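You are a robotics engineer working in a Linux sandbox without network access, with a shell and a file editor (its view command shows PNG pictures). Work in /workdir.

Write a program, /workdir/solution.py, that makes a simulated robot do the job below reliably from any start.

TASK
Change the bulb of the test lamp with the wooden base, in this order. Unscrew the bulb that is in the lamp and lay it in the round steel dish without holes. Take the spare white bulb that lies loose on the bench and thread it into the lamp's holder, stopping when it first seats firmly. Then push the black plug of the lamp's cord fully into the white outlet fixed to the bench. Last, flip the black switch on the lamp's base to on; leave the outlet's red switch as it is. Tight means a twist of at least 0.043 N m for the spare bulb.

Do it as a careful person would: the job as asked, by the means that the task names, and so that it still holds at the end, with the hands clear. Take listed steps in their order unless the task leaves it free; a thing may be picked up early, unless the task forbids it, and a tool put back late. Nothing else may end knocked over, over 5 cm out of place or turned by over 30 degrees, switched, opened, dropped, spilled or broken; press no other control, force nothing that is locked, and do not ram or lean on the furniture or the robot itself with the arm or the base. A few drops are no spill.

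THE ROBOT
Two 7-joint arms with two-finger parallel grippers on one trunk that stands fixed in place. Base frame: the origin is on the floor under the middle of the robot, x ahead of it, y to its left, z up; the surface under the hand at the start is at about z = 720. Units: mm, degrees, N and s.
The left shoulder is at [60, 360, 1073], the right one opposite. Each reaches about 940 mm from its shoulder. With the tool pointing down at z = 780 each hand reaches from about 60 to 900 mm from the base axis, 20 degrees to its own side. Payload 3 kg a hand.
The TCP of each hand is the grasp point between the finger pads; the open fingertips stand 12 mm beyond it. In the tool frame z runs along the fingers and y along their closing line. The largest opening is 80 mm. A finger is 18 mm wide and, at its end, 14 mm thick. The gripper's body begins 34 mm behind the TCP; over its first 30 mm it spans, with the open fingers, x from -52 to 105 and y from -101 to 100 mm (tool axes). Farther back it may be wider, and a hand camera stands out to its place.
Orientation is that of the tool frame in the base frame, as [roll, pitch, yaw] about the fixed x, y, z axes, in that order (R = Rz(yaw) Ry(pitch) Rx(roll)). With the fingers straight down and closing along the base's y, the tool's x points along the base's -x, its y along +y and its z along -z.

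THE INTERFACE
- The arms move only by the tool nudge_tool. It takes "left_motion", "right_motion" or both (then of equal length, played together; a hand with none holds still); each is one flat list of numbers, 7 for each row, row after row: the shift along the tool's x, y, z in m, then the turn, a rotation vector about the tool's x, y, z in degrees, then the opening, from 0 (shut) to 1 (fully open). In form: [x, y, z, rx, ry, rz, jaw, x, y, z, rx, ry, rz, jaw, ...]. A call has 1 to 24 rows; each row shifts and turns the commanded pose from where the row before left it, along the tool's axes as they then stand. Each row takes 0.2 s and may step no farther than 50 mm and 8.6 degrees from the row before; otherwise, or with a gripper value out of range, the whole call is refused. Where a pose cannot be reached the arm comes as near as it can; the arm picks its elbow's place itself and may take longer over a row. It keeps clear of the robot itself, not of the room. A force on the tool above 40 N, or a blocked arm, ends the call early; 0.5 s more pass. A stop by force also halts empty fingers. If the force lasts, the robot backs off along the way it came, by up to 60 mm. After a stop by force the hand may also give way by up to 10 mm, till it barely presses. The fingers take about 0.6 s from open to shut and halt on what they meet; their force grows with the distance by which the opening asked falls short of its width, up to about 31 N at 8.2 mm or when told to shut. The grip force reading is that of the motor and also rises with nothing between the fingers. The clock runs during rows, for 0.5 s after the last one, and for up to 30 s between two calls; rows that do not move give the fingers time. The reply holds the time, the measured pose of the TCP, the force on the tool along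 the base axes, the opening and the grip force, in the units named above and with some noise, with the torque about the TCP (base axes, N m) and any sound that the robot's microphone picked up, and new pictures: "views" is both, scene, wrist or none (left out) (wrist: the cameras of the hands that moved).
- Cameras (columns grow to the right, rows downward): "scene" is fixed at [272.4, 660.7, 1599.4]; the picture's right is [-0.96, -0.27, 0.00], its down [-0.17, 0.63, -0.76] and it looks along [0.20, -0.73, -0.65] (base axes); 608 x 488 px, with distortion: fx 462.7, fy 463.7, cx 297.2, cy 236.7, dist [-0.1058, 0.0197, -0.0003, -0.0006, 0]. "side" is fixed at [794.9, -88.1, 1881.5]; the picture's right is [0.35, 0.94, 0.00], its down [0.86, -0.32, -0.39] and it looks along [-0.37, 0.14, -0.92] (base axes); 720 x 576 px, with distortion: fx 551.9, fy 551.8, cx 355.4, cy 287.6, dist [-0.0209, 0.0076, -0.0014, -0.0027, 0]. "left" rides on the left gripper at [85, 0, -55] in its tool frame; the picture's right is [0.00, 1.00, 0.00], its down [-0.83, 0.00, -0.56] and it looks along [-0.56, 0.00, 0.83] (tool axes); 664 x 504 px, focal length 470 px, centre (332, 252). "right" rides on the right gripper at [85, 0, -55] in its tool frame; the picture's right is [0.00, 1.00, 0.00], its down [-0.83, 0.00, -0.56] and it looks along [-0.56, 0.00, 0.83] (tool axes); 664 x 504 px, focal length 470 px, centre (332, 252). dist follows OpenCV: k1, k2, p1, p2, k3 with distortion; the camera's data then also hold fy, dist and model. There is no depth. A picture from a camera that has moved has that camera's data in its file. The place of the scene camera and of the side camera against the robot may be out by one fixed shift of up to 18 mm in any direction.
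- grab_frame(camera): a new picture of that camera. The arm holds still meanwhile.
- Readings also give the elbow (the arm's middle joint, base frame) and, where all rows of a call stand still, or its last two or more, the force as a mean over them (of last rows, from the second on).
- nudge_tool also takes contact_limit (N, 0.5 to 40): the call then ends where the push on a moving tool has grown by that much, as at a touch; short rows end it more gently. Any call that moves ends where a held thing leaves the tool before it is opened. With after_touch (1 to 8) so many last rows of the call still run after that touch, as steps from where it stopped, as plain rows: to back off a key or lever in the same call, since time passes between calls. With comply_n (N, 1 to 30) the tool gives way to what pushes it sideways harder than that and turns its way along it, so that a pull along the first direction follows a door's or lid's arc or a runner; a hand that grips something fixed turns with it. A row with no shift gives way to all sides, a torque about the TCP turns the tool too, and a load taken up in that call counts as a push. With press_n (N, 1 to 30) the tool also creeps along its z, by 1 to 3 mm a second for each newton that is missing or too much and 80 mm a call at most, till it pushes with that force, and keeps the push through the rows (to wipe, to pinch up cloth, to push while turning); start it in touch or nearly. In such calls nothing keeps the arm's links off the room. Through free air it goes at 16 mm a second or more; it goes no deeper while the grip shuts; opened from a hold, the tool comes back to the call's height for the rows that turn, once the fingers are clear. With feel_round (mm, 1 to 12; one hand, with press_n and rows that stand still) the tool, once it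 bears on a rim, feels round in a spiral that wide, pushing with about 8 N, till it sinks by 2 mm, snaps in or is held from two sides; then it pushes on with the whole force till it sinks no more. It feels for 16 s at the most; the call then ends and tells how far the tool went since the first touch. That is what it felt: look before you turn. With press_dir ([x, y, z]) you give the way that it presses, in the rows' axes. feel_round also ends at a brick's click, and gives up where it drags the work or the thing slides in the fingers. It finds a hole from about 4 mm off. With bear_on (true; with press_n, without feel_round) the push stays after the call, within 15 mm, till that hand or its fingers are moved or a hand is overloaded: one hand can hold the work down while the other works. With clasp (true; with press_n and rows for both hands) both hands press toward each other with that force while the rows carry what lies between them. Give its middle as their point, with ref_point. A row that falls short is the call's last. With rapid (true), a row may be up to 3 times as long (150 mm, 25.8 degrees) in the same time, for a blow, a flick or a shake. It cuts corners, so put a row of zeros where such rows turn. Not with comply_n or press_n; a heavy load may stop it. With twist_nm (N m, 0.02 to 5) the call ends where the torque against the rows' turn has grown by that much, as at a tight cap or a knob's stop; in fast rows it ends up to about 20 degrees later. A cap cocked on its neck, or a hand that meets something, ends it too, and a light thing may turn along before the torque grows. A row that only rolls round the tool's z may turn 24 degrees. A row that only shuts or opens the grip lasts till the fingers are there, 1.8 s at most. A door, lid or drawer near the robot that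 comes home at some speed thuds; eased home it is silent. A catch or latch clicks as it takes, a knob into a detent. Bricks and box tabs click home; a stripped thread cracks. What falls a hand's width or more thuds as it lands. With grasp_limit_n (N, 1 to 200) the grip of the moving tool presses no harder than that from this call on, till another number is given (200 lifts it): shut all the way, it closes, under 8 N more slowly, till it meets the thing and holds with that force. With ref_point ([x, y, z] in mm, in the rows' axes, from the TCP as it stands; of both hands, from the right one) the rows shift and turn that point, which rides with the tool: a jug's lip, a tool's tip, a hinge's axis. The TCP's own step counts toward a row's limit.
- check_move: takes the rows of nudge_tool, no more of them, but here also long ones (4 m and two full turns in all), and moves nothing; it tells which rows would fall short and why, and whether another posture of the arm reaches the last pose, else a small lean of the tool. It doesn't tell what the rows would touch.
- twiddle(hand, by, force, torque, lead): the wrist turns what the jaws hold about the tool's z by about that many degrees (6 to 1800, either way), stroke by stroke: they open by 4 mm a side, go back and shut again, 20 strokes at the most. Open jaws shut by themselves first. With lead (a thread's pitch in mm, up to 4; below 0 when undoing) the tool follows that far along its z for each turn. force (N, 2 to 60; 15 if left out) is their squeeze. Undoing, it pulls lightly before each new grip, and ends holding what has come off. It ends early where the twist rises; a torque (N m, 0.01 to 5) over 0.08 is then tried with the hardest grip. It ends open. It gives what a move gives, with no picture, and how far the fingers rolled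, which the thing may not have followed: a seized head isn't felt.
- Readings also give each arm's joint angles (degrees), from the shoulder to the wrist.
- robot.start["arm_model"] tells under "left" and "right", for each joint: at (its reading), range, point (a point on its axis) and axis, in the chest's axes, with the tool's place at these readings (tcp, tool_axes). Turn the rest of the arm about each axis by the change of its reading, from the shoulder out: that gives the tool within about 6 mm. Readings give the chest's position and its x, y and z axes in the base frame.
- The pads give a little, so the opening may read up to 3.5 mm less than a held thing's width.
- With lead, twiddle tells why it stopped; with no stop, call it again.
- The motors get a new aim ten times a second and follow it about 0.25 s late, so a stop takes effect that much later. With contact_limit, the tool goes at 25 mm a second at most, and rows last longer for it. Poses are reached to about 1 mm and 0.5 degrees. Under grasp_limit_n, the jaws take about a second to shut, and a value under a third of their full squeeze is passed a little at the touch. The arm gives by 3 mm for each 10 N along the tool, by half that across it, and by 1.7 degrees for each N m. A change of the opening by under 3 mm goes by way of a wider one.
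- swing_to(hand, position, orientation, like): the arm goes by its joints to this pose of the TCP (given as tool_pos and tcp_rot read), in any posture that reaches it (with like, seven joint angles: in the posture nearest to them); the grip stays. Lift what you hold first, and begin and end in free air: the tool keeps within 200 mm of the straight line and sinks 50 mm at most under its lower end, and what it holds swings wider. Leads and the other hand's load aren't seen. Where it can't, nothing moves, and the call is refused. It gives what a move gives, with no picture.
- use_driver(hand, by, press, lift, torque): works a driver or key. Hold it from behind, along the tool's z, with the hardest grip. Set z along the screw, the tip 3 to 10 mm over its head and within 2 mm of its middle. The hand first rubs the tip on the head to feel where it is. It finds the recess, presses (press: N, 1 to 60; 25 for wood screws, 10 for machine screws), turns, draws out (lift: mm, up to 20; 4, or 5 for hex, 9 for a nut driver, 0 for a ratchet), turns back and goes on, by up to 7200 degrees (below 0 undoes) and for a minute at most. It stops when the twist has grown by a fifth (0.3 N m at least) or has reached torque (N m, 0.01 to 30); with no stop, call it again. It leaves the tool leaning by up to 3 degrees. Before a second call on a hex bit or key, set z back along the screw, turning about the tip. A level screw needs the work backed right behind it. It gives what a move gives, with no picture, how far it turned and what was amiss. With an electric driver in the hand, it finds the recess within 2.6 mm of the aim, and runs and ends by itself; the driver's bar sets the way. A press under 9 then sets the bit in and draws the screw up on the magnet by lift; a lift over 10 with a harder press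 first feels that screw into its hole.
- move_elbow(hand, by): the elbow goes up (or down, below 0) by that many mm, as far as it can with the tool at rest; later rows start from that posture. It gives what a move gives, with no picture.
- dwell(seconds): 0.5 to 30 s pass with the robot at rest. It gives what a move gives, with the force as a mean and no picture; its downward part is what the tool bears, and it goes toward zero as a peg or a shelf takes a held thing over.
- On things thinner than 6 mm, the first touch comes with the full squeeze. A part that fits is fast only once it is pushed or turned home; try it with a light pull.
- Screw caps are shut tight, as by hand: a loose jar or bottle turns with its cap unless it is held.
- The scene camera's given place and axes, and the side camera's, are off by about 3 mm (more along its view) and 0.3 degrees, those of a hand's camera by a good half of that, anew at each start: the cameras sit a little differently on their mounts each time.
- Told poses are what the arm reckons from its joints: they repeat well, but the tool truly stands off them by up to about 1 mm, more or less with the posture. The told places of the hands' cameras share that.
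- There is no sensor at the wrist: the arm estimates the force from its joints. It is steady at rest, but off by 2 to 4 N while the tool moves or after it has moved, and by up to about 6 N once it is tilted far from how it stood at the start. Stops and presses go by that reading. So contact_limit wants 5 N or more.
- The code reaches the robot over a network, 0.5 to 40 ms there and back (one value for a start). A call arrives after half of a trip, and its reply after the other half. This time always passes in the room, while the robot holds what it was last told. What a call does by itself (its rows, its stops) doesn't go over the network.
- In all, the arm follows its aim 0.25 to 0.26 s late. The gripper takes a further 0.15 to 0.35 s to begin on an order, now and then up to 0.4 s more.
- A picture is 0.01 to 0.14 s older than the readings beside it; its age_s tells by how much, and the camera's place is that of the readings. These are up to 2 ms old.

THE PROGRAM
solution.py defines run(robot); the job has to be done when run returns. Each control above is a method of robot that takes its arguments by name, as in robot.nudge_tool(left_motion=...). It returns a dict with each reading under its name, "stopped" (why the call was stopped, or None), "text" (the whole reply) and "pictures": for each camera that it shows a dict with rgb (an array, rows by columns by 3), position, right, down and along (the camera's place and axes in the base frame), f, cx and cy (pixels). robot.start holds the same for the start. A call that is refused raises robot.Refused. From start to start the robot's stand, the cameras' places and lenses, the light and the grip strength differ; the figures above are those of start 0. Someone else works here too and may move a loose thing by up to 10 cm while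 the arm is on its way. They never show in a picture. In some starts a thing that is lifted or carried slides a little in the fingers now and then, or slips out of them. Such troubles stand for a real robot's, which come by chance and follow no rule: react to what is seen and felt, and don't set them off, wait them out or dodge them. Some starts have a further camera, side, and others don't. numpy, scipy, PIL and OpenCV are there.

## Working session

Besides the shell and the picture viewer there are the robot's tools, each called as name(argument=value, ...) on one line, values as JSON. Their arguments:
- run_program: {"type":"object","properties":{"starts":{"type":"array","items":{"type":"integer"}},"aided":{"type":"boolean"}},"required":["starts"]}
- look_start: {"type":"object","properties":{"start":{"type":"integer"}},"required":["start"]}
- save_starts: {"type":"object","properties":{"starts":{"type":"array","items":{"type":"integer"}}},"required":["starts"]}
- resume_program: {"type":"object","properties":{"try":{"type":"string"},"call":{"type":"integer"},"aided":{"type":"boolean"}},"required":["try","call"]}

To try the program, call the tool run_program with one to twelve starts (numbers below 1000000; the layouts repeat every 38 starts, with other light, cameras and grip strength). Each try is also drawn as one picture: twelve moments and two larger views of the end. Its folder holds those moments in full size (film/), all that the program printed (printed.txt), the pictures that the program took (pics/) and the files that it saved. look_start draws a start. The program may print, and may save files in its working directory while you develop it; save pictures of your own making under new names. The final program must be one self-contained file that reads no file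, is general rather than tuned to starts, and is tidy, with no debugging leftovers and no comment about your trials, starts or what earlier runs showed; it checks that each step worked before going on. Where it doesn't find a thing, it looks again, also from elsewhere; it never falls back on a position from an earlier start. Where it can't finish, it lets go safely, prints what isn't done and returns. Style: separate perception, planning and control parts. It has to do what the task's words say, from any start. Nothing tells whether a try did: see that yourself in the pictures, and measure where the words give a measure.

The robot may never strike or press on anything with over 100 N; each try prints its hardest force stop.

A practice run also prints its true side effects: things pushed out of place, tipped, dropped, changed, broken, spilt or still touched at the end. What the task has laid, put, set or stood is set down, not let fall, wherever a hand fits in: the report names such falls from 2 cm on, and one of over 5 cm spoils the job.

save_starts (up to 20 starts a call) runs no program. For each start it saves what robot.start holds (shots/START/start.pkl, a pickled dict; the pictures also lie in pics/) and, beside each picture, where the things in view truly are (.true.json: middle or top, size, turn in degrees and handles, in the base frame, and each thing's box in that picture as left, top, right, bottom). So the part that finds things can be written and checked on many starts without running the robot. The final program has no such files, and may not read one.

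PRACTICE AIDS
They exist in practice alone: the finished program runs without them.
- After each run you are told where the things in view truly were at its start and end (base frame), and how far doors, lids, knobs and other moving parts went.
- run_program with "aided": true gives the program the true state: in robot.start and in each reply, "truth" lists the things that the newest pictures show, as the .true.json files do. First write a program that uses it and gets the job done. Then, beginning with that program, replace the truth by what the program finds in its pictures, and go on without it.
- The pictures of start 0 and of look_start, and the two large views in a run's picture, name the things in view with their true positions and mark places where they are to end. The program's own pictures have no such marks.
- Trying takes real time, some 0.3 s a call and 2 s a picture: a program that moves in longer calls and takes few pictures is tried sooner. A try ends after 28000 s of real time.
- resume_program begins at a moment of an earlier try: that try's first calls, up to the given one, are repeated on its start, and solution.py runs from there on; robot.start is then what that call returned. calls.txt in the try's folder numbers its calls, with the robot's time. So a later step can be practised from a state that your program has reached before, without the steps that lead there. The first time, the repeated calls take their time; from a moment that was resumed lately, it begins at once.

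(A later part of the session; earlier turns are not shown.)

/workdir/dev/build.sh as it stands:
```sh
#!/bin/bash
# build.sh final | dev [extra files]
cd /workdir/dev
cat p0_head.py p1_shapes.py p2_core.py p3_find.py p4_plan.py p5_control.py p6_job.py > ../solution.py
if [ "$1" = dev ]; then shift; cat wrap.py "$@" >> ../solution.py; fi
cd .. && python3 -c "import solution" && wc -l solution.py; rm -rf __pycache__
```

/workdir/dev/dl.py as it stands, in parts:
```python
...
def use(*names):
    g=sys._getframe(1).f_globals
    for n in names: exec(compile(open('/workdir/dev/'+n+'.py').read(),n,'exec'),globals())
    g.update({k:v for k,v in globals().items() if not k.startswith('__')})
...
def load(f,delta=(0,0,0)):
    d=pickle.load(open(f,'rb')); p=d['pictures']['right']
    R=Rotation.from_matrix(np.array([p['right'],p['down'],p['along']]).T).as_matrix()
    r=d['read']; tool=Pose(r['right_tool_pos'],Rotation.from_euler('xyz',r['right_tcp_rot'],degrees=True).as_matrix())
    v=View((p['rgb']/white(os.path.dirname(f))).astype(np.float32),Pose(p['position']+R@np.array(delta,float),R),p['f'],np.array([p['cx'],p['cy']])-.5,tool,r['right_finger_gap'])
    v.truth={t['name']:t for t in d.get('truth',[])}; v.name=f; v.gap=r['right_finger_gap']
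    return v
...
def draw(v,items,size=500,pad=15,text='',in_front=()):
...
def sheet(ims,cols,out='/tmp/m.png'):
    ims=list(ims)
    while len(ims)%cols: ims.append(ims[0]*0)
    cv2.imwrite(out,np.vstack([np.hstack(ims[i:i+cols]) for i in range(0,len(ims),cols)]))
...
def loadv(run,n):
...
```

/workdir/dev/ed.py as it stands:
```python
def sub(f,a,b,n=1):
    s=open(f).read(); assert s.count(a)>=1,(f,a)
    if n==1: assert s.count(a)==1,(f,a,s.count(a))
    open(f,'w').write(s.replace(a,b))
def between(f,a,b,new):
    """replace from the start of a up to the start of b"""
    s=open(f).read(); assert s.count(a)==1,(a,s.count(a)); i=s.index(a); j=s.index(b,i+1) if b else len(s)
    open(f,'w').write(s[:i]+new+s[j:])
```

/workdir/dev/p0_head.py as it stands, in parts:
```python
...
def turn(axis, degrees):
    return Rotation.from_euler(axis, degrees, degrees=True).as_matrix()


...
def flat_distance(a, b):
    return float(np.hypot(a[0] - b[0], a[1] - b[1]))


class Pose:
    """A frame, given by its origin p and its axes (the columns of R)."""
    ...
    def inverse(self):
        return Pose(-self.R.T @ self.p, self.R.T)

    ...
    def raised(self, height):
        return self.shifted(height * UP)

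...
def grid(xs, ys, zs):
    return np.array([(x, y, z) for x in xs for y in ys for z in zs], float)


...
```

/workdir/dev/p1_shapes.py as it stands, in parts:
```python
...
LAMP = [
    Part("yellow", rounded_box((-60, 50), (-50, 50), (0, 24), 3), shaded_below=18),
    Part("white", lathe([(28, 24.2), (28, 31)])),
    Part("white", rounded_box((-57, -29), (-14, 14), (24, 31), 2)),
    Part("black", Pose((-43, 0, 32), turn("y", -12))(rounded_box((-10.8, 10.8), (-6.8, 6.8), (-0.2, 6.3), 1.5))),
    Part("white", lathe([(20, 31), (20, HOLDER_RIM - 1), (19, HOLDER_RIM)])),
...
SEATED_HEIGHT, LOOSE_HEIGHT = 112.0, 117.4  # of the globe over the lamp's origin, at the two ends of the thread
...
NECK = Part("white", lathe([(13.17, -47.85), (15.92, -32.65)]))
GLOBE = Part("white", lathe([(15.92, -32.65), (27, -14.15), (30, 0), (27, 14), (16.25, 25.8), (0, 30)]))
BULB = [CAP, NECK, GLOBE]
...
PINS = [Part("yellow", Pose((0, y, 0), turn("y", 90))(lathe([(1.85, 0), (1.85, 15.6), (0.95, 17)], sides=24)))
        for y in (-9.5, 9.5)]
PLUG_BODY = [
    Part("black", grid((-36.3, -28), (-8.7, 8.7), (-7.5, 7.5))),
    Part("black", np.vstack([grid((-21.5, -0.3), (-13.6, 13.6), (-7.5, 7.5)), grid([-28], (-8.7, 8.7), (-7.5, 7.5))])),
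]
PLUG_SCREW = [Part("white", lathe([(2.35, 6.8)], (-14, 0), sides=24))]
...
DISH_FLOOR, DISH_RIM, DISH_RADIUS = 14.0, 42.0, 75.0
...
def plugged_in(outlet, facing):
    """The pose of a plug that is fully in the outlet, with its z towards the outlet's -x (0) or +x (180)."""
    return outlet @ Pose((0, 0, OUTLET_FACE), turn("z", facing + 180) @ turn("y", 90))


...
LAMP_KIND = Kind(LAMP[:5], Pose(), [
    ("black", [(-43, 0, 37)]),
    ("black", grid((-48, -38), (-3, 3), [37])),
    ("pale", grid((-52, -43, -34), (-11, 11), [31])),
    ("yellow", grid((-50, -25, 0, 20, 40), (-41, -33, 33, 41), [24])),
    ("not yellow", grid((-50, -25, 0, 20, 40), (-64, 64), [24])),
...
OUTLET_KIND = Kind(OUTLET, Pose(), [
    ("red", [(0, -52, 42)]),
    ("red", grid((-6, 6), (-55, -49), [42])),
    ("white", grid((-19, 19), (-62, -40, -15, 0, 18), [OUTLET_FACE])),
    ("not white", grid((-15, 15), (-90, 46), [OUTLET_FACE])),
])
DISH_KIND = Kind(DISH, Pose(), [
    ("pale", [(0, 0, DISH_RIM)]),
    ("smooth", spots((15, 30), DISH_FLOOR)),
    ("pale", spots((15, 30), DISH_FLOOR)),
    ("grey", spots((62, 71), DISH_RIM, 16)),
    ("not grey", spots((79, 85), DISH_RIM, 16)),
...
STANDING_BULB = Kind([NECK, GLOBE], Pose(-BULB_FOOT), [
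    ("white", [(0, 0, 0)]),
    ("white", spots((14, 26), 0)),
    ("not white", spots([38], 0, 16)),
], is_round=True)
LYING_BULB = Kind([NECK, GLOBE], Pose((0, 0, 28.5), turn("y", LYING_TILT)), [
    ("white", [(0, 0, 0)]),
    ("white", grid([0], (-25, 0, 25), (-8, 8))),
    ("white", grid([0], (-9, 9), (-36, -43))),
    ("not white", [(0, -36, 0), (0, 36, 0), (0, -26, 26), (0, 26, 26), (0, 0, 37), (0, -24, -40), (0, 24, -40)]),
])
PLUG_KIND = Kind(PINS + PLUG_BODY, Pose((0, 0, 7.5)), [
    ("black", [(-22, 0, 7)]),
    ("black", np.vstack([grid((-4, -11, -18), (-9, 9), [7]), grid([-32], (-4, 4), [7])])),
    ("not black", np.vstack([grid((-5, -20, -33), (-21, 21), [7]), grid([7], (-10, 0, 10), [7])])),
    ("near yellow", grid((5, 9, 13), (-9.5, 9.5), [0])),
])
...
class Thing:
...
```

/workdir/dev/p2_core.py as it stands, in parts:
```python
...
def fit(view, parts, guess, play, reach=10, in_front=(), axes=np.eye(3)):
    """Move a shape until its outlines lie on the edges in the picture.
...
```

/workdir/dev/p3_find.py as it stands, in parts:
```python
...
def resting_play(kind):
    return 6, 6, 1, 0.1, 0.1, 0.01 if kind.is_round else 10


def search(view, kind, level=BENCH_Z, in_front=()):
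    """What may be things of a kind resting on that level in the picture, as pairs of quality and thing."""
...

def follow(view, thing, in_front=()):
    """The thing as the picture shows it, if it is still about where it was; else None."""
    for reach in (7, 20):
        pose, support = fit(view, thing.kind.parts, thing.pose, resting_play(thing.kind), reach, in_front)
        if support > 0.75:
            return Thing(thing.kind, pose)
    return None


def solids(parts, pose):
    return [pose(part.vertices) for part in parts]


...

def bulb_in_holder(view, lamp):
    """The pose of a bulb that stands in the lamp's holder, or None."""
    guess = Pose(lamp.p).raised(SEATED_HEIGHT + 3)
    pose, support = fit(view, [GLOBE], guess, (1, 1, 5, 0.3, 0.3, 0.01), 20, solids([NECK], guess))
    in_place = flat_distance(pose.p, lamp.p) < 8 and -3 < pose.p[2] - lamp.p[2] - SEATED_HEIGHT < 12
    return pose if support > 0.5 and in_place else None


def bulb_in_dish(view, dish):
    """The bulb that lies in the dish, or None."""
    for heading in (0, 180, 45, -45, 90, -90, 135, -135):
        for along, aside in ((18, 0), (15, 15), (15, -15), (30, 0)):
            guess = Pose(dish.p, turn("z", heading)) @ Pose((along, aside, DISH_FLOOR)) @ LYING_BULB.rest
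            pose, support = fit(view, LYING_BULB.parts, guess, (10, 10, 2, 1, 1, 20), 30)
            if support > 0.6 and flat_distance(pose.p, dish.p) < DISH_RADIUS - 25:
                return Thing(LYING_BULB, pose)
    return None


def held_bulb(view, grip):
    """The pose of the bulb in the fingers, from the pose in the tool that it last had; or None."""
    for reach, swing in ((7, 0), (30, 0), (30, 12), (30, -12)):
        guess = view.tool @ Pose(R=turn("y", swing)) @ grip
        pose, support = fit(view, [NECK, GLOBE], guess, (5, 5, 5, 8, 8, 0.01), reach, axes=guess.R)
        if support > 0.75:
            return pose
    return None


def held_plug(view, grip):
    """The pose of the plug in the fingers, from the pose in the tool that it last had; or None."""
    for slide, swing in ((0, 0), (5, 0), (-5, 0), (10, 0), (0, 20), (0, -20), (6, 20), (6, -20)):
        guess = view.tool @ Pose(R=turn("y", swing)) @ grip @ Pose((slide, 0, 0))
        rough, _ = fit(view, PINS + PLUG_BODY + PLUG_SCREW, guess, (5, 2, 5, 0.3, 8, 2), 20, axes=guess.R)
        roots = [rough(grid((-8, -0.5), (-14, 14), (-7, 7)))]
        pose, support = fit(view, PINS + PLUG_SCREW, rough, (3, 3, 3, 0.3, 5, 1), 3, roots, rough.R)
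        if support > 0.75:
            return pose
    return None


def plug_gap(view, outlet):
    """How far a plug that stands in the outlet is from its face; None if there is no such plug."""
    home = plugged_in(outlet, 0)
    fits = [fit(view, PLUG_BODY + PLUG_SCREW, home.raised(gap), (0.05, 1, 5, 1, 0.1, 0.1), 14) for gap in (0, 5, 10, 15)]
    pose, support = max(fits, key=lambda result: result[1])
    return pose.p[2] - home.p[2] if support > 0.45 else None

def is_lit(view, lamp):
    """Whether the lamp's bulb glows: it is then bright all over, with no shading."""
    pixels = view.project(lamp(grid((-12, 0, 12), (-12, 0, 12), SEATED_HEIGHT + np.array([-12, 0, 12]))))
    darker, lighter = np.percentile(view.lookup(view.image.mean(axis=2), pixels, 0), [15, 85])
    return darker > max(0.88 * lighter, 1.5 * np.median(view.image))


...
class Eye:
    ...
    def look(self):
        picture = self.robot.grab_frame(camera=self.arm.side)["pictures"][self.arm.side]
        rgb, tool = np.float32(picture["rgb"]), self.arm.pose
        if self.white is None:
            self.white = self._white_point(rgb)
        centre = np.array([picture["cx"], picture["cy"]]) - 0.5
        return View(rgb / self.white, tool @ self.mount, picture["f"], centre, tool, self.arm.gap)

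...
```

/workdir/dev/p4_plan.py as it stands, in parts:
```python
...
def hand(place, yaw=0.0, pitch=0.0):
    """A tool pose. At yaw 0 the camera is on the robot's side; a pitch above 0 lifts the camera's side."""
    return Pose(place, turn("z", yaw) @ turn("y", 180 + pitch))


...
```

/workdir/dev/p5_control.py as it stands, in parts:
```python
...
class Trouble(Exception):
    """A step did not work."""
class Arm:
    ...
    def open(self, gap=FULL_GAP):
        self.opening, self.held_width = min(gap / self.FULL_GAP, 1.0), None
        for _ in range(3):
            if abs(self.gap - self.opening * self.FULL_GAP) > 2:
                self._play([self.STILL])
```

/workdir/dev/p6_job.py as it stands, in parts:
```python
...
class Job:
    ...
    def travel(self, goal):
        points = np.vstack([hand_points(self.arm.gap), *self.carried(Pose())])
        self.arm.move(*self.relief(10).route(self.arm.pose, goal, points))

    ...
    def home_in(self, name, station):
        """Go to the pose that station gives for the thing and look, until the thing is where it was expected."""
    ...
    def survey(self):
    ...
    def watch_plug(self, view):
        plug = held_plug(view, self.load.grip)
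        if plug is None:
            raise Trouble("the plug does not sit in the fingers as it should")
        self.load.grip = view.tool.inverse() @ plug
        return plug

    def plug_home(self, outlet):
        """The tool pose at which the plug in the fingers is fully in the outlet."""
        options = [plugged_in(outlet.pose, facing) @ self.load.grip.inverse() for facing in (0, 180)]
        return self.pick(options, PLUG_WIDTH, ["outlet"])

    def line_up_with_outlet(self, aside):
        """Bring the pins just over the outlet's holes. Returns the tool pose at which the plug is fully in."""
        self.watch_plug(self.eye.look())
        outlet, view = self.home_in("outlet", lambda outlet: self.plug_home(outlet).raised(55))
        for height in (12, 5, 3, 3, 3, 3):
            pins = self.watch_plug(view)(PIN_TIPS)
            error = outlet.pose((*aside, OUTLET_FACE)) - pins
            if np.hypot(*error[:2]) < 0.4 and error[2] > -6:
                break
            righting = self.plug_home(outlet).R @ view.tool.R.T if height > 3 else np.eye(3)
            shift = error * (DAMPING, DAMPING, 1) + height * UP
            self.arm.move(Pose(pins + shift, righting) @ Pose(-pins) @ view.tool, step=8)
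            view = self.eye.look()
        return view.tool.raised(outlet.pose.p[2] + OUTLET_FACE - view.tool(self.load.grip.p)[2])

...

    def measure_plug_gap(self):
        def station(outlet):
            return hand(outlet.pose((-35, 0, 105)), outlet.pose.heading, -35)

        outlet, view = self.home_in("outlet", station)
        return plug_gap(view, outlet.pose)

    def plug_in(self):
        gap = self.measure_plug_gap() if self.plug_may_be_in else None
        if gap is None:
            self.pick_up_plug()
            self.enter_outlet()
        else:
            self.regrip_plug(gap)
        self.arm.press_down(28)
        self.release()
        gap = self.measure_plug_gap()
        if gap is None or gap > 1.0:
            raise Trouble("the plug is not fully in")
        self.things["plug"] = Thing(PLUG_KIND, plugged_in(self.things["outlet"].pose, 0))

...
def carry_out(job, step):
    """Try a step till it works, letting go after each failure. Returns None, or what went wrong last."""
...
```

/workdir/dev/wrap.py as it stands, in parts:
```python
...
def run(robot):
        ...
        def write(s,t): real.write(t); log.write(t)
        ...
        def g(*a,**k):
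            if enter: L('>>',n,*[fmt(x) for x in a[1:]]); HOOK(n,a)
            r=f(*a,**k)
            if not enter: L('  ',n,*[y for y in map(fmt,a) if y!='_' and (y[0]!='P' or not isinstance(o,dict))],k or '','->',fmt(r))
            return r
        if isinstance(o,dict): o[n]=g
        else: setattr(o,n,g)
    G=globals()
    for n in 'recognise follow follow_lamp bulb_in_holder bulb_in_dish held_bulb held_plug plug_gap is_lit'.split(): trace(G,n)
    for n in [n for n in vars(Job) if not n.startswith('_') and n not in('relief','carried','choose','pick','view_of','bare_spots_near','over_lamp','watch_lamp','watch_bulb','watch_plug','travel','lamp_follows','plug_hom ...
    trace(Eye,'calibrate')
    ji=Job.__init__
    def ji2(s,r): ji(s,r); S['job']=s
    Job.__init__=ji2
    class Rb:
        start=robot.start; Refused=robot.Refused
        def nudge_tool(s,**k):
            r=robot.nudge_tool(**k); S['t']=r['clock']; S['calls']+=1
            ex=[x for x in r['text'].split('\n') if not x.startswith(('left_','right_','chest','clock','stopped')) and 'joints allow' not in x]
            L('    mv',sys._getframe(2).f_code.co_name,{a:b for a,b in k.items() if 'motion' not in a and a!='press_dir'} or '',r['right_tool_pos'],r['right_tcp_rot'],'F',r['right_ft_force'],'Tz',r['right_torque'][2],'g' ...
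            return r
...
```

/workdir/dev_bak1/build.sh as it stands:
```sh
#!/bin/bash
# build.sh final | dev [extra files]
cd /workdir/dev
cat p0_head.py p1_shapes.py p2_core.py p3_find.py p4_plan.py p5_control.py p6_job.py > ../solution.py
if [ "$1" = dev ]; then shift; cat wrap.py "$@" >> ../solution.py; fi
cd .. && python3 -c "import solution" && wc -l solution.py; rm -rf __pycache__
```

View /tmp/m.png

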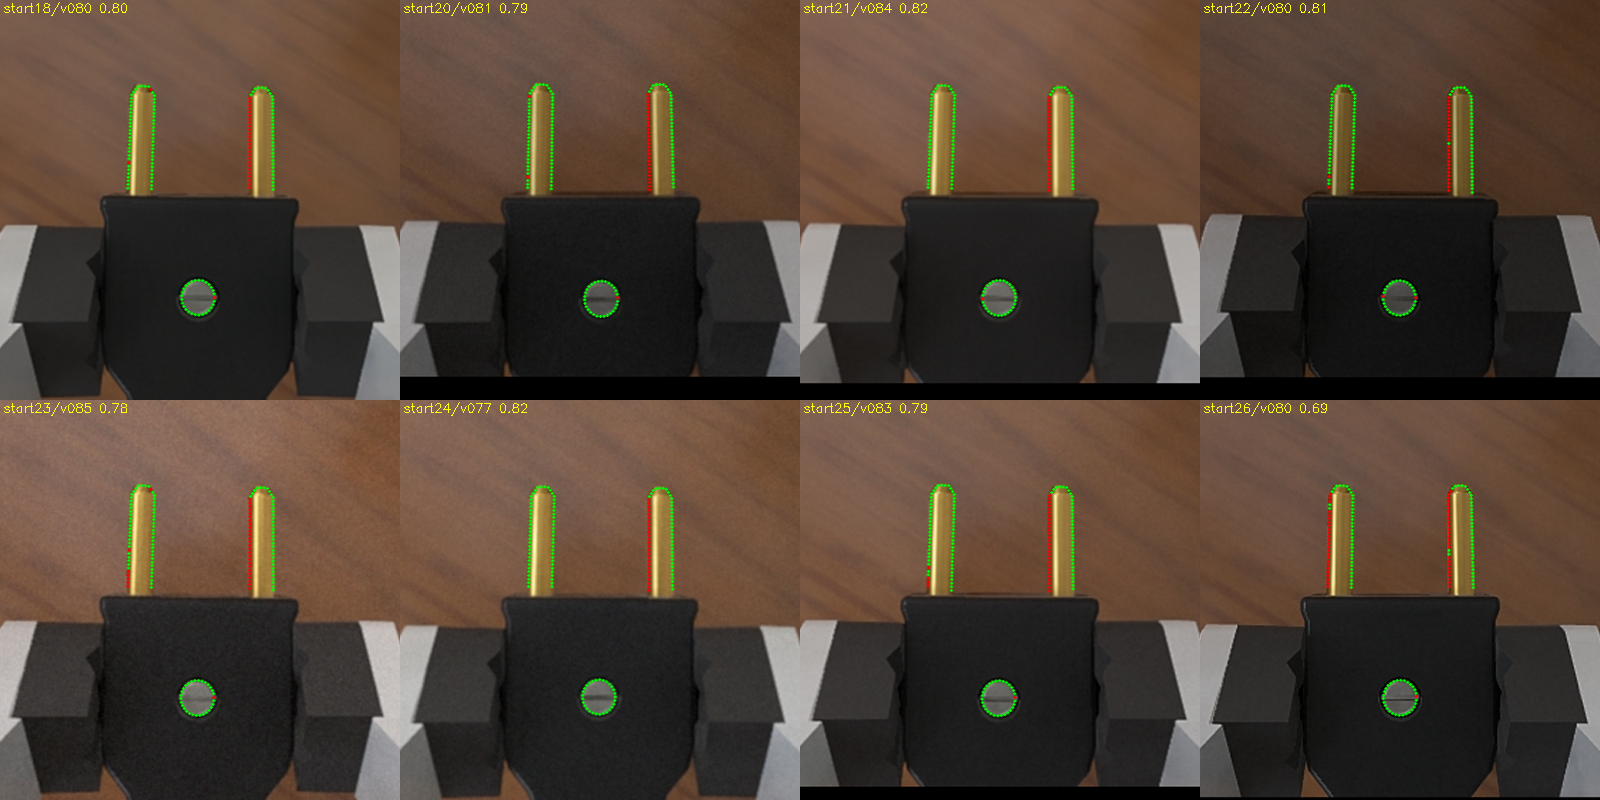

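```bash
cd /workdir/dev && cat > t_hb.py <<'EOF'
from dl import *; use('p0_head','p1_shapes','p2_core','p3_find')
import re
np.set_printoptions(precision=1,suppress=True,linewidth=200)
for run in sorted(glob.glob('/workdir/runs/%s_start*'%sys.argv[1])):
    out=[]; ls=[]; bs=[]; fs={}
    for l in open(run+'/log.txt'):
        m=re.search(r'(held_bulb|follow_lamp|follow|bulb_in_dish|plug_gap) v(\d+) ',l)
        if not m: continue
        v=loadv(run,int(m[2]))
        if m[1]=='held_bulb':
            guess=v.tool@v.grip
            pose, s = fit(v, [NECK, GLOBE], guess, (5, 5, 5, 8, 8, 0.01), 7, axes=guess.R); g=v.tool.inverse()@pose
            out.append('%.2f(%.0f,%.0f,t%.0f)'%(s,g.p[0],g.p[2],180-g.tilt)); continue
        if m[1]=='plug_gap':
            fs['gap']=fit(v, PLUG_BODY + PLUG_SCREW, plugged_in(follow(v,Thing(OUTLET_KIND,v.things['outlet'])).pose,0), (0.05, 1, 5, 1, 0.1, 0.1), 14)[1]; continue
        r=re.search(r'P\[(.*)\] h(\S+)',l)
        if not r: continue
        p=np.array(r[1].split(),float); h=float(r[2])
        if m[1]=='follow_lamp':
            if int(m[2])%3: continue
            P=Pose(p,turn('z',h)); ls.append(fit(v, LAMP, P, (5, 5, 5, 0.03, 0.03, 10), 2, solids(BULB, v.tool@v.grip if v.grip else P.raised(LOOSE_HEIGHT)))[1])
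        elif m[1]=='bulb_in_dish': fs['indish']=fit(v,LYING_BULB.parts,Pose(p,turn('z',h)@LYING_BULB.rest.R),(10, 10, 2, 1, 1, 20),2)[1]
        else:
            name=min([k for k in v.things if k!='old bulb' and not(k=='spare bulb' and v.things[k].p[2]>800)],key=lambda k:flat_distance(v.things[k].p,p))
            kind={'lamp':LAMP_KIND,'outlet':OUTLET_KIND,'dish':DISH_KIND,'plug':PLUG_KIND,'spare bulb':STANDING_BULB}[name]
            fr=solids(BULB if v.gap>45 else PINS+PLUG_BODY,v.tool@v.grip) if v.grip else []
            P=Pose(p,turn('z',h))
            if name=='lamp' and not fr: fr=solids(BULB,P.raised(112))
            fs[name]=min(fs.get(name,1),fit(v,kind.parts,P,resting_play(kind),2,fr)[1])
    print(run[-7:],out[0],out[1],out[-1],'lampmin %.2f'%min(ls),{k:round(x,2) for k,x in fs.items()})
EOF
python3 t_hb.py 016
```

```text
start18 1.00(0,2,t0) 1.00(0,2,t0) 1.00(0,2,t0) lampmin 0.96 {'lamp': 0.95, 'dish': 1, 'indish': 1.0, 'spare bulb': 1, 'plug': 0.84, 'outlet': 0.82, 'gap': 0.79}
start19 1.00(-0,-0,t1) 1.00(-0,-0,t1) 1.00(-0,-0,t1) lampmin 0.95 {'lamp': 0.96, 'dish': 1, 'indish': 1.0, 'spare bulb': 1, 'plug': 0.81, 'outlet': 0.82, 'gap': 0.81}
start20 1.00(0,0,t0) 0.98(0,0,t0) 1.00(0,0,t0) lampmin 0.96 {'lamp': 0.94, 'dish': 1, 'indish': 1.0, 'spare bulb': 1, 'plug': 0.78, 'outlet': 0.81, 'gap': 0.62}
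start21 1.00(-0,2,t1) 0.98(-0,2,t1) 1.00(-0,2,t1) lampmin 0.96 {'lamp': 0.91, 'dish': 1.0, 'indish': 1.0, 'spare bulb': 1, 'plug': 0.83, 'outlet': 0.82, 'gap': 0.73}
start22 1.00(-0,1,t0) 0.98(-0,1,t0) 1.00(-0,1,t0) lampmin 0.96 {'lamp': 0.93, 'dish': 0.99, 'indish': 1.0, 'spare bulb': 1, 'plug': 0.87, 'outlet': 0.82, 'gap': 0.65}
start23 1.00(-0,2,t0) 1.00(-0,2,t0) 1.00(-0,2,t0) lampmin 0.95 {'lamp': 0.94, 'dish': 1, 'indish': 1.0, 'spare bulb': 1, 'plug': 0.84, 'outlet': 0.82, 'gap': 0.77}
start24 1.00(0,0,t0) 0.99(0,0,t0) 1.00(0,0,t0) lampmin 0.95 {'lamp': 0.91, 'dish': 1, 'indish': 1.0, 'spare bulb': 1, 'plug': 0.81, 'outlet': 0.82, 'gap': 0.81}
start25 1.00(-0,2,t0) 1.00(-0,2,t0) 1.00(-0,2,t0) lampmin 0.96 {'lamp': 0.94, 'dish': 1, 'indish': 1.0, 'spare bulb': 1, 'plug': 0.81, 'outlet': 0.82, 'gap': 0.71}
start26 1.00(-0,-0,t1) 0.98(-0,-0,t1) 1.00(-0,-0,t1) lampmin 0.97 {'lamp': 0.96, 'dish': 1.0, 'indish': 1.0, 'spare bulb': 1, 'plug': 0.82, 'outlet': 0.79, 'gap': 0.74}
start27 1.00(-0,2,t0) 1.00(-0,2,t0) 1.00(-0,2,t1) lampmin 0.97 {'lamp': 0.94, 'dish': 1, 'indish': 1.0, 'spare bulb': 1, 'plug': 0.82, 'outlet': 0.82, 'gap': 0.8}
start28 1.00(0,-0,t1) 1.00(0,-1,t1) 1.00(0,-0,t1) lampmin 0.97 {'lamp': 0.97, 'dish': 1, 'indish': 1.0, 'spare bulb': 1, 'plug': 0.8, 'outlet': 0.81, 'gap': 0.8}
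start29 1.00(1,0,t1) 1.00(1,0,t1) 1.00(1,0,t0) lampmin 0.95 {'lamp': 0.95, 'dish': 1, 'indish': 1.0, 'spare bulb': 1, 'plug': 0.89, 'outlet': 0.82, 'gap': 0.74}
```

```bash
cd /workdir/dev && cat > t_v.py <<'EOF'
from dl import *; use('p0_head','p1_shapes','p2_core','p3_find')
import re
ims=[]
for run in ('/workdir/runs/016_start20','/workdir/runs/016_start26'):
    go=False
    for l in open(run+'/log.txt'):
        go=go or '>> plug_in' in l
        m=re.search(r' follow v(\d+) .*P\[(.*)\] h(\S+)',l)
        if not m or not go: continue
        v=loadv(run,int(m[1])); p=np.array(m[2].split(),float); P=Pose(p,turn('z',float(m[3])))
        name=min([k for k in v.things if k in('lamp','outlet','plug')],key=lambda k:flat_distance(v.things[k].p,p))
        if name=='lamp': continue
        kind={'outlet':OUTLET_KIND,'plug':PLUG_KIND}[name]
        fr=solids(PINS+PLUG_BODY,v.tool@v.grip) if v.grip else []
        P,s=fit(v,kind.parts,P,resting_play(kind),2,fr)
        ims.append(draw(v,[(kind.parts,P)],420,25,text='%.2f'%s,in_front=fr))
sheet(ims[:4]+ims[-4:],4)
EOF
python3 t_v.py
```

```text
(no output)
```

View /tmp/m.png

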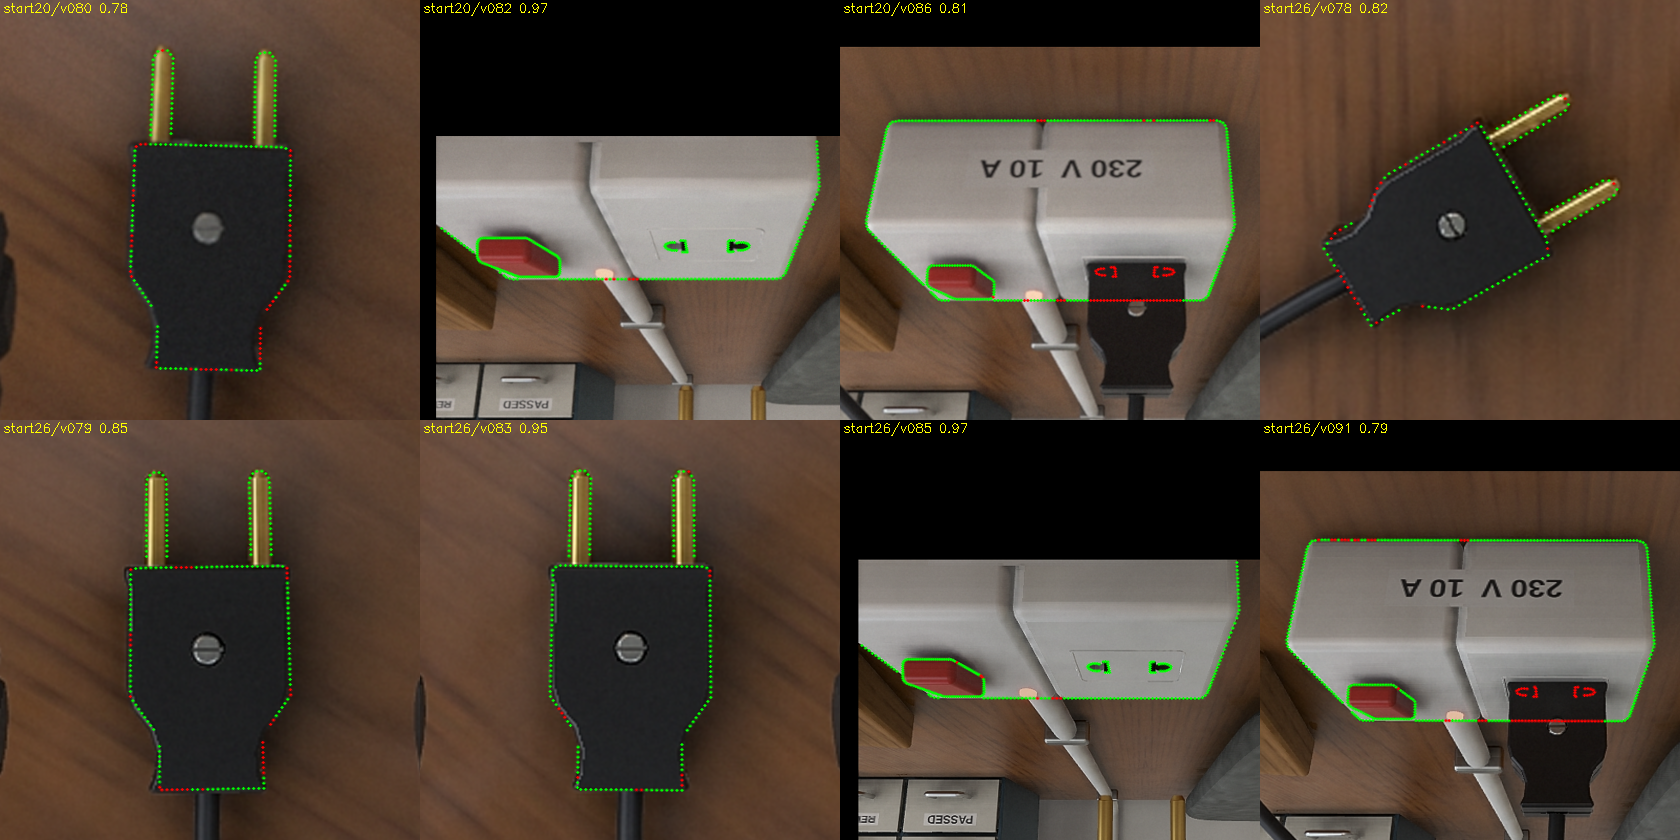

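```bash
cd /workdir/dev && python3 - <<'EOF'
from ed import *
between('p3_find.py','def follow(view','def bulb_in_holder','''def best_fit(fits, least):
    """The pose of the first fit that is convincing, else of the best one with the least support asked, else None."""
    best = None
    for pose, support in fits:
        if support > 0.85:
            return pose
        if support > least:
            best, least = pose, support
    return best


def solids(parts, pose):
    return [pose(part.vertices) for part in parts]


def follow(view, thing, in_front=()):
    """The thing as the picture shows it, if it is still about where it was; else None."""
    kind = thing.kind
    pose = best_fit((fit(view, kind.parts, thing.pose, resting_play(kind), reach, in_front) for reach in (7, 20)), 0.68)
    return pose and Thing(kind, pose)


def follow_lamp(view, lamp, bulb=None, turned=0.0):
    """The lamp's pose, seen past a bulb (by default one in its holder), if it has turned by up to that much."""
    in_front = solids(BULB, bulb or lamp.raised(LOOSE_HEIGHT))
    guesses = [lamp @ Pose(R=turn("z", angle)) for angle in np.linspace(0, turned, 1 + int(abs(turned) // 6))]
    return best_fit((fit(view, LAMP, guess, (5, 5, 5, 0.03, 0.03, 10), reach, in_front)
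                     for guess in guesses for reach in (7, 20)), 0.72)


''')
between('p3_find.py','def bulb_in_dish','def is_lit','''def bulb_in_dish(view, dish):
    """The bulb that lies in the dish, or None."""
    guesses = [Pose(dish.p, turn("z", heading)) @ Pose((along, aside, DISH_FLOOR)) @ LYING_BULB.rest
               for heading in (0, 180, 45, -45, 90, -90, 135, -135)
               for along, aside in ((18, 0), (15, 15), (15, -15), (30, 0))]
    fits = (fit(view, LYING_BULB.parts, guess, (10, 10, 2, 1, 1, 20), 30) for guess in guesses)
    pose = best_fit((result for result in fits if flat_distance(result[0].p, dish.p) < DISH_RADIUS - 25), 0.6)
    return pose and Thing(LYING_BULB, pose)


def held_bulb(view, grip):
    """The pose of the bulb in the fingers, from the pose in the tool that it last had; or None."""
    guesses = [view.tool @ Pose(R=turn("y", swing)) @ grip for swing in (0, 12, -12)]
    return best_fit((fit(view, [NECK, GLOBE], guess, (5, 5, 5, 8, 8, 0.01), reach, axes=guess.R)
                     for guess in guesses for reach in (7, 30)), 0.7)


def held_plug(view, grip):
    """The pose of the plug in the fingers, from the pose in the tool that it last had; or None."""
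    def fit_pins(slide, swing, marks):
        guess = view.tool @ Pose(R=turn("y", swing)) @ grip @ Pose((slide, 0, 0))
        rough, _ = fit(view, PINS + PLUG_BODY + marks, guess, (5, 2, 5, 0.3, 8, 2), 20, axes=guess.R)
        roots = [rough(grid((-8, -0.5), (-14, 14), (-7, 7)))]
        return fit(view, PINS + marks, rough, (3, 3, 3, 0.3, 5, 1), 3, roots, rough.R)

    slips = (0, 0), (5, 0), (-5, 0), (10, 0), (0, 20), (0, -20), (6, 20), (6, -20)
    return best_fit((fit_pins(*slip, marks) for marks in (PLUG_SCREW, []) for slip in slips), 0.7)


def plug_gap(view, outlet):
    """How far a plug that stands in the outlet is from its face; None if there is no such plug."""
    home = plugged_in(outlet, 0)
    pose = best_fit((fit(view, PLUG_BODY + PLUG_SCREW, home.raised(gap), (0.05, 1, 5, 1, 0.1, 0.1), 14)
                     for gap in (0, 5, 10, 15)), 0.45)
    return pose and pose.p[2] - home.p[2]


''')
sub('p6_job.py','''        self.watch_plug(self.eye.look())
        outlet, view = self.home_in("outlet", lambda outlet: self.plug_home(outlet).raised(55))
''','''        self.travel(self.plug_home(self.things["outlet"]).raised(55))
        view = self.eye.look()
        outlet = self.watch_outlet(view, view.tool @ self.load.grip)
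''')
sub('p6_job.py','''    def plug_home(self, outlet):''','''    def watch_outlet(self, view, plug):
        outlet = follow(view, self.things["outlet"], solids(PLUG_KIND.parts, plug))
        if outlet is None:
            raise Trouble("the outlet cannot be made out")
        self.things["outlet"] = outlet
        return outlet

    def plug_home(self, outlet):''')
between('p6_job.py','    def measure_plug_gap','    def plug_in(self)','''    def measure_plug_gap(self):
        outlet = self.things["outlet"].pose
        self.travel(hand(outlet((-35, 0, 105)), outlet.heading, -35))
        view = self.eye.look()
        return plug_gap(view, self.watch_outlet(view, plugged_in(outlet, 0)).pose)

''')
sub('wrap.py',"'plug_home')","'plug_home','watch_outlet')")
sub('wrap.py',"r=robot.nudge_tool(**k);","k=MOTION(k); r=robot.nudge_tool(**k);")
open('wrap.py','a').write('def MOTION(k): return k\n')
EOF
cat > x_dropplug.py <<'EOF'
X=dict(arm=False,left=4)
import random
def HOOK(name,args):
    if name=='line_up_with_outlet' and X['left']>0: X['arm']=True; X['left']-=1
def MOTION(k):
    if X['arm']:
        X['arm']=False
        m=np.array(k['right_motion']).reshape(-1,7); i=random.randrange(len(m))
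        m=np.vstack([m,np.zeros((max(0,i+7-len(m)),7))]); m[i:i+3,6]=0.55
        print('INJECT drop at row',i,'of',len(m)); k=dict(k,right_motion=m.ravel().tolist())
    return k
def MAIN(robot):
    global ATTEMPTS
    ATTEMPTS=7
    job=Job(robot); job.survey(); print(carry_out(job,job.plug_in))
EOF
./build.sh dev x_dropplug.py
```

```text
1384 solution.py
```

run_program(starts=[0,1,2,3], aided=true)

```text
start 0: the program ran to its end; ended at 104 s after 79 calls; force stops 0; side effects: none; picture: runs/017_start0/film.png
truly, at the start (base frame, mm): test lamp middle [695.0, -130.0, 751.0], turned -90.0 degrees; lamp bulb middle [700.0, -130.0, 812.0], turned -90.0 degrees; parts dish top [480.0, 190.0, 734.0], turned -90.0 degrees; black lamp plug middle [535.0, -59.0, 727.0], turned -150.0 degrees; bench outlet middle [907.0, 19.0, 927.0], turned -90.0 degrees; lamp switch middle [656.0, -130.0, 755.0], turned to -12.0 degrees (shut -12.0, open 12.0)
truly, at the end (base frame, mm): test lamp middle [695.0, -130.0, 751.0], turned -90.0 degrees; lamp bulb middle [700.0, -130.0, 812.0], turned -90.0 degrees; parts dish top [480.0, 190.0, 734.0], turned -90.0 degrees; black lamp plug middle [610.0, 41.0, 763.0], turned -122.0 degrees; bench outlet middle [907.0, 19.0, 927.0], turned -90.0 degrees; lamp switch middle [656.0, -130.0, 755.0], turned to -12.0 degrees (shut -12.0, open 12.0); outlet switch middle [621.0, -2.0, 759.0], turned to 12.0 degrees (shut -12.0, open 12.0); steel parts dish middle [480.0, 190.0, 741.0], turned -90.0 degrees; lamp cord middle [580.0, -170.0, 732.0]; spare bulb middle [340.0, -50.0, 769.0], turned -90.0 degrees; insulating tape roll middle [340.0, -250.0, 729.0], turned -90.0 degrees; grey seat cushion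 middle [922.0, 332.0, 741.0]
truly, parts that move: lamp switch turns from -12 (shut) to 12 (open) degrees: -12 at the start, -12 to -12 on the way, -12 at the end; outlet switch turns from -12 (shut) to 12 (open) degrees: 12 at the start, 12 to 12 on the way, 12 at the end; kitchen scale tare button slides from 0 (shut) to 2 (open) mm: -0 at the start, -0 to -0 on the way, -0 at the end; black-plug drawer slides from 0 (shut) to 117 (open) mm: 0 at the start, 0 to 0 on the way, 0 at the end; blue-plug drawer slides from 0 (shut) to 117 (open) mm: 0 at the start, 0 to 0 on the way, 0 at the end; grey-plug drawer slides from 0 (shut) to 117 (open) mm: 0 at the start, 0 to 0 on the way, 0 at the end; passed-goods drawer slides from 0 (shut) to 117 (open) mm: 0 at the start, 0 to 0 on the way, 0 at the end; green-plug drawer slides from 0 (shut) to 117 (open) mm: 0 at the start, 0 to 0 on the way, 0 at the end
INJECT drop at row 7 of 15
Setback: what the hand held has slipped out.
INJECT drop at row 14 of 21
Setback: what the hand held has slipped out.
Setback: the hand cannot get to where it is needed.
Setback: the hand cannot get to where it is needed.
Setback: the hand cannot get to where it is needed.
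Setback: the hand cannot get to where it is needed.
Setback: the hand cannot get to where it is needed.
the hand cannot get to where it is needed
t=104 pics=17 calls=79 mount [ 86.1  -0.1 -55.5]

start 1: the program ran to its end; ended at 353 s after 209 calls; force stops 0; side effects: none; picture: runs/017_start1/film.png
truly, at the start (base frame, mm): test lamp middle [695.0, -230.0, 751.0], turned -90.0 degrees; lamp bulb middle [700.0, -230.0, 812.0], turned -90.0 degrees; parts dish top [480.0, 90.0, 734.0], turned -90.0 degrees; black lamp plug middle [535.0, -159.0, 727.0], turned -150.0 degrees; bench outlet middle [907.0, -81.0, 927.0], turned -90.0 degrees; lamp switch middle [656.0, -230.0, 755.0], turned to -12.0 degrees (shut -12.0, open 12.0)
truly, at the end (base frame, mm): test lamp middle [695.0, -230.0, 751.0], turned -90.0 degrees; lamp bulb middle [700.0, -230.0, 812.0], turned -90.0 degrees; parts dish top [480.0, 90.0, 734.0], turned -90.0 degrees; black lamp plug middle [711.0, -64.0, 731.0], turned 172.0 degrees; bench outlet middle [907.0, -81.0, 927.0], turned -90.0 degrees; lamp switch middle [656.0, -230.0, 755.0], turned to -12.0 degrees (shut -12.0, open 12.0); outlet switch middle [621.0, -102.0, 759.0], turned to 12.0 degrees (shut -12.0, open 12.0); lamp cord middle [594.0, -291.0, 730.0]; steel parts dish middle [480.0, 90.0, 741.0], turned -90.0 degrees; grey seat cushion middle [922.0, 232.0, 741.0]; black-plug drawer middle [1042.0, -268.0, 879.0], slid to 0.0 (shut 0.0, open 117.0); blue-plug drawer middle [1042.0, -268.0, 813.0], slid to 0.0 (shut 0.0, open 117.0); spare bulb middle [340.0, -150.0, 769.0], turned -90.0 degrees; kitchen scale middle [770.0, -440.0, 729.0], turned -90.0 degrees; passed-goods drawer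 middle [1042.0, -268.0, 747.0], slid to 0.0 (shut 0.0, open 117.0); kitchen scale tare button middle [684.0, -495.0, 739.0], slid to -0.0 (shut 0.0, open 2.0)
truly, parts that move: lamp switch turns from -12 (shut) to 12 (open) degrees: -12 at the start, -12 to -12 on the way, -12 at the end; outlet switch turns from -12 (shut) to 12 (open) degrees: 12 at the start, 12 to 12 on the way, 12 at the end; kitchen scale tare button slides from 0 (shut) to 2 (open) mm: -0 at the start, -0 to -0 on the way, -0 at the end; black-plug drawer slides from 0 (shut) to 117 (open) mm: 0 at the start, 0 to 0 on the way, 0 at the end; blue-plug drawer slides from 0 (shut) to 117 (open) mm: 0 at the start, 0 to 0 on the way, 0 at the end; grey-plug drawer slides from 0 (shut) to 117 (open) mm: 0 at the start, 0 to 0 on the way, 0 at the end; passed-goods drawer slides from 0 (shut) to 117 (open) mm: 0 at the start, 0 to 0 on the way, 0 at the end; green-plug drawer slides from 0 (shut) to 117 (open) mm: 0 at the start, 0 to 0 on the way, 0 at the end
INJECT drop at row 11 of 18
Setback: what the hand held has slipped out.
Setback: the plug does not stay where it was seen.
Setback: the plug does not stay where it was seen.
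Setback: the plug does not stay where it was seen.
Setback: the plug does not stay where it was seen.
Setback: the plug does not stay where it was seen.
Setback: the plug does not stay where it was seen.
the plug does not stay where it was seen
t=353 pics=73 calls=209 mount [ 85.4   0.6 -53.7]

start 2: the program ran to its end; ended at 79 s after 60 calls; force stops 0; side effects: none; picture: runs/017_start2/film.png
truly, at the start (base frame, mm): test lamp middle [695.0, -180.0, 751.0], turned -90.0 degrees; lamp bulb middle [700.0, -180.0, 812.0], turned -90.0 degrees; parts dish top [480.0, 140.0, 734.0], turned -90.0 degrees; black lamp plug middle [535.0, -109.0, 727.0], turned -150.0 degrees; bench outlet middle [907.0, -31.0, 927.0], turned -90.0 degrees; lamp switch middle [656.0, -180.0, 755.0], turned to -12.0 degrees (shut -12.0, open 12.0)
truly, at the end (base frame, mm): test lamp middle [695.0, -180.0, 751.0], turned -90.0 degrees; lamp bulb middle [700.0, -180.0, 812.0], turned -90.0 degrees; parts dish top [480.0, 140.0, 734.0], turned -90.0 degrees; black lamp plug middle [630.0, -10.0, 763.0], turned -128.0 degrees; bench outlet middle [907.0, -31.0, 927.0], turned -90.0 degrees; lamp switch middle [656.0, -180.0, 755.0], turned to -12.0 degrees (shut -12.0, open 12.0); outlet switch middle [621.0, -52.0, 759.0], turned to 12.0 degrees (shut -12.0, open 12.0); steel parts dish middle [480.0, 140.0, 741.0], turned -90.0 degrees; lamp cord middle [584.0, -223.0, 732.0]; spare bulb middle [340.0, -100.0, 769.0], turned -90.0 degrees; grey seat cushion middle [922.0, 282.0, 741.0]; kitchen scale middle [770.0, -390.0, 729.0], turned -90.0 degrees
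truly, parts that move: lamp switch turns from -12 (shut) to 12 (open) degrees: -12 at the start, -12 to -12 on the way, -12 at the end; outlet switch turns from -12 (shut) to 12 (open) degrees: 12 at the start, 12 to 12 on the way, 12 at the end; kitchen scale tare button slides from 0 (shut) to 2 (open) mm: -0 at the start, -0 to -0 on the way, -0 at the end; black-plug drawer slides from 0 (shut) to 117 (open) mm: 0 at the start, 0 to 0 on the way, 0 at the end; blue-plug drawer slides from 0 (shut) to 117 (open) mm: 0 at the start, 0 to 0 on the way, 0 at the end; grey-plug drawer slides from 0 (shut) to 117 (open) mm: 0 at the start, 0 to 0 on the way, 0 at the end; passed-goods drawer slides from 0 (shut) to 117 (open) mm: 0 at the start, 0 to 0 on the way, 0 at the end; green-plug drawer slides from 0 (shut) to 117 (open) mm: 0 at the start, 0 to 0 on the way, 0 at the end
INJECT drop at row 1 of 15
Setback: what the hand held has slipped out.
INJECT drop at row 12 of 19
Setback: what the hand held has slipped out.
Setback: the hand cannot get to where it is needed.
Setback: the hand cannot get to where it is needed.
Setback: the hand cannot get to where it is needed.
Setback: the hand cannot get to where it is needed.
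Setback: the hand cannot get to where it is needed.
the hand cannot get to where it is needed
t=79 pics=15 calls=60 mount [ 86.3  -0.4 -55.2]

start 3: the program ran to its end; ended at 215 s after 150 calls; force stops 0; side effects: none; picture: runs/017_start3/film.png
truly, at the start (base frame, mm): test lamp middle [695.0, -130.0, 751.0], turned -90.0 degrees; lamp bulb middle [700.0, -130.0, 812.0], turned -90.0 degrees; parts dish top [480.0, 190.0, 734.0], turned -90.0 degrees; black lamp plug middle [535.0, -59.0, 727.0], turned -150.0 degrees; bench outlet middle [907.0, 19.0, 927.0], turned -90.0 degrees; lamp switch middle [656.0, -130.0, 755.0], turned to -12.0 degrees (shut -12.0, open 12.0)
truly, at the end (base frame, mm): test lamp middle [695.0, -130.0, 751.0], turned -90.0 degrees; lamp bulb middle [700.0, -130.0, 812.0], turned -90.0 degrees; parts dish top [480.0, 190.0, 734.0], turned -90.0 degrees; black lamp plug middle [549.0, 2.0, 728.0], turned -140.0 degrees; bench outlet middle [907.0, 19.0, 927.0], turned -90.0 degrees; lamp switch middle [656.0, -130.0, 755.0], turned to -12.0 degrees (shut -12.0, open 12.0); outlet switch middle [621.0, -2.0, 759.0], turned to 12.0 degrees (shut -12.0, open 12.0); steel parts dish middle [480.0, 190.0, 741.0], turned -90.0 degrees; spare bulb middle [340.0, -50.0, 769.0], turned -90.0 degrees; lamp cord middle [576.0, -229.0, 723.0]; insulating tape roll middle [340.0, -250.0, 729.0], turned -90.0 degrees; kitchen scale middle [770.0, -340.0, 729.0], turned -90.0 degrees
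truly, parts that move: lamp switch turns from -12 (shut) to 12 (open) degrees: -12 at the start, -12 to -12 on the way, -12 at the end; outlet switch turns from -12 (shut) to 12 (open) degrees: 12 at the start, 12 to 12 on the way, 12 at the end; kitchen scale tare button slides from 0 (shut) to 2 (open) mm: -0 at the start, -0 to -0 on the way, -0 at the end; black-plug drawer slides from 0 (shut) to 117 (open) mm: 0 at the start, 0 to 0 on the way, 0 at the end; blue-plug drawer slides from 0 (shut) to 117 (open) mm: 0 at the start, 0 to 0 on the way, 0 at the end; grey-plug drawer slides from 0 (shut) to 117 (open) mm: 0 at the start, 0 to 0 on the way, 0 at the end; passed-goods drawer slides from 0 (shut) to 117 (open) mm: 0 at the start, 0 to 0 on the way, 0 at the end; green-plug drawer slides from 0 (shut) to 117 (open) mm: 0 at the start, 0 to 0 on the way, 0 at the end
INJECT drop at row 7 of 15
Setback: what the hand held has slipped out.
INJECT drop at row 2 of 17
Setback: what the hand held has slipped out.
INJECT drop at row 6 of 14
Setback: what the hand held has slipped out.
INJECT drop at row 7 of 17
Setback: what the hand held has slipped out.
Setback: the hand cannot get to where it is needed.
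Setback: the hand cannot get to where it is needed.
Setback: the hand cannot get to where it is needed.
the hand cannot get to where it is needed
t=215 pics=25 calls=150 mount [ 85.1   0.2 -54. ]
```

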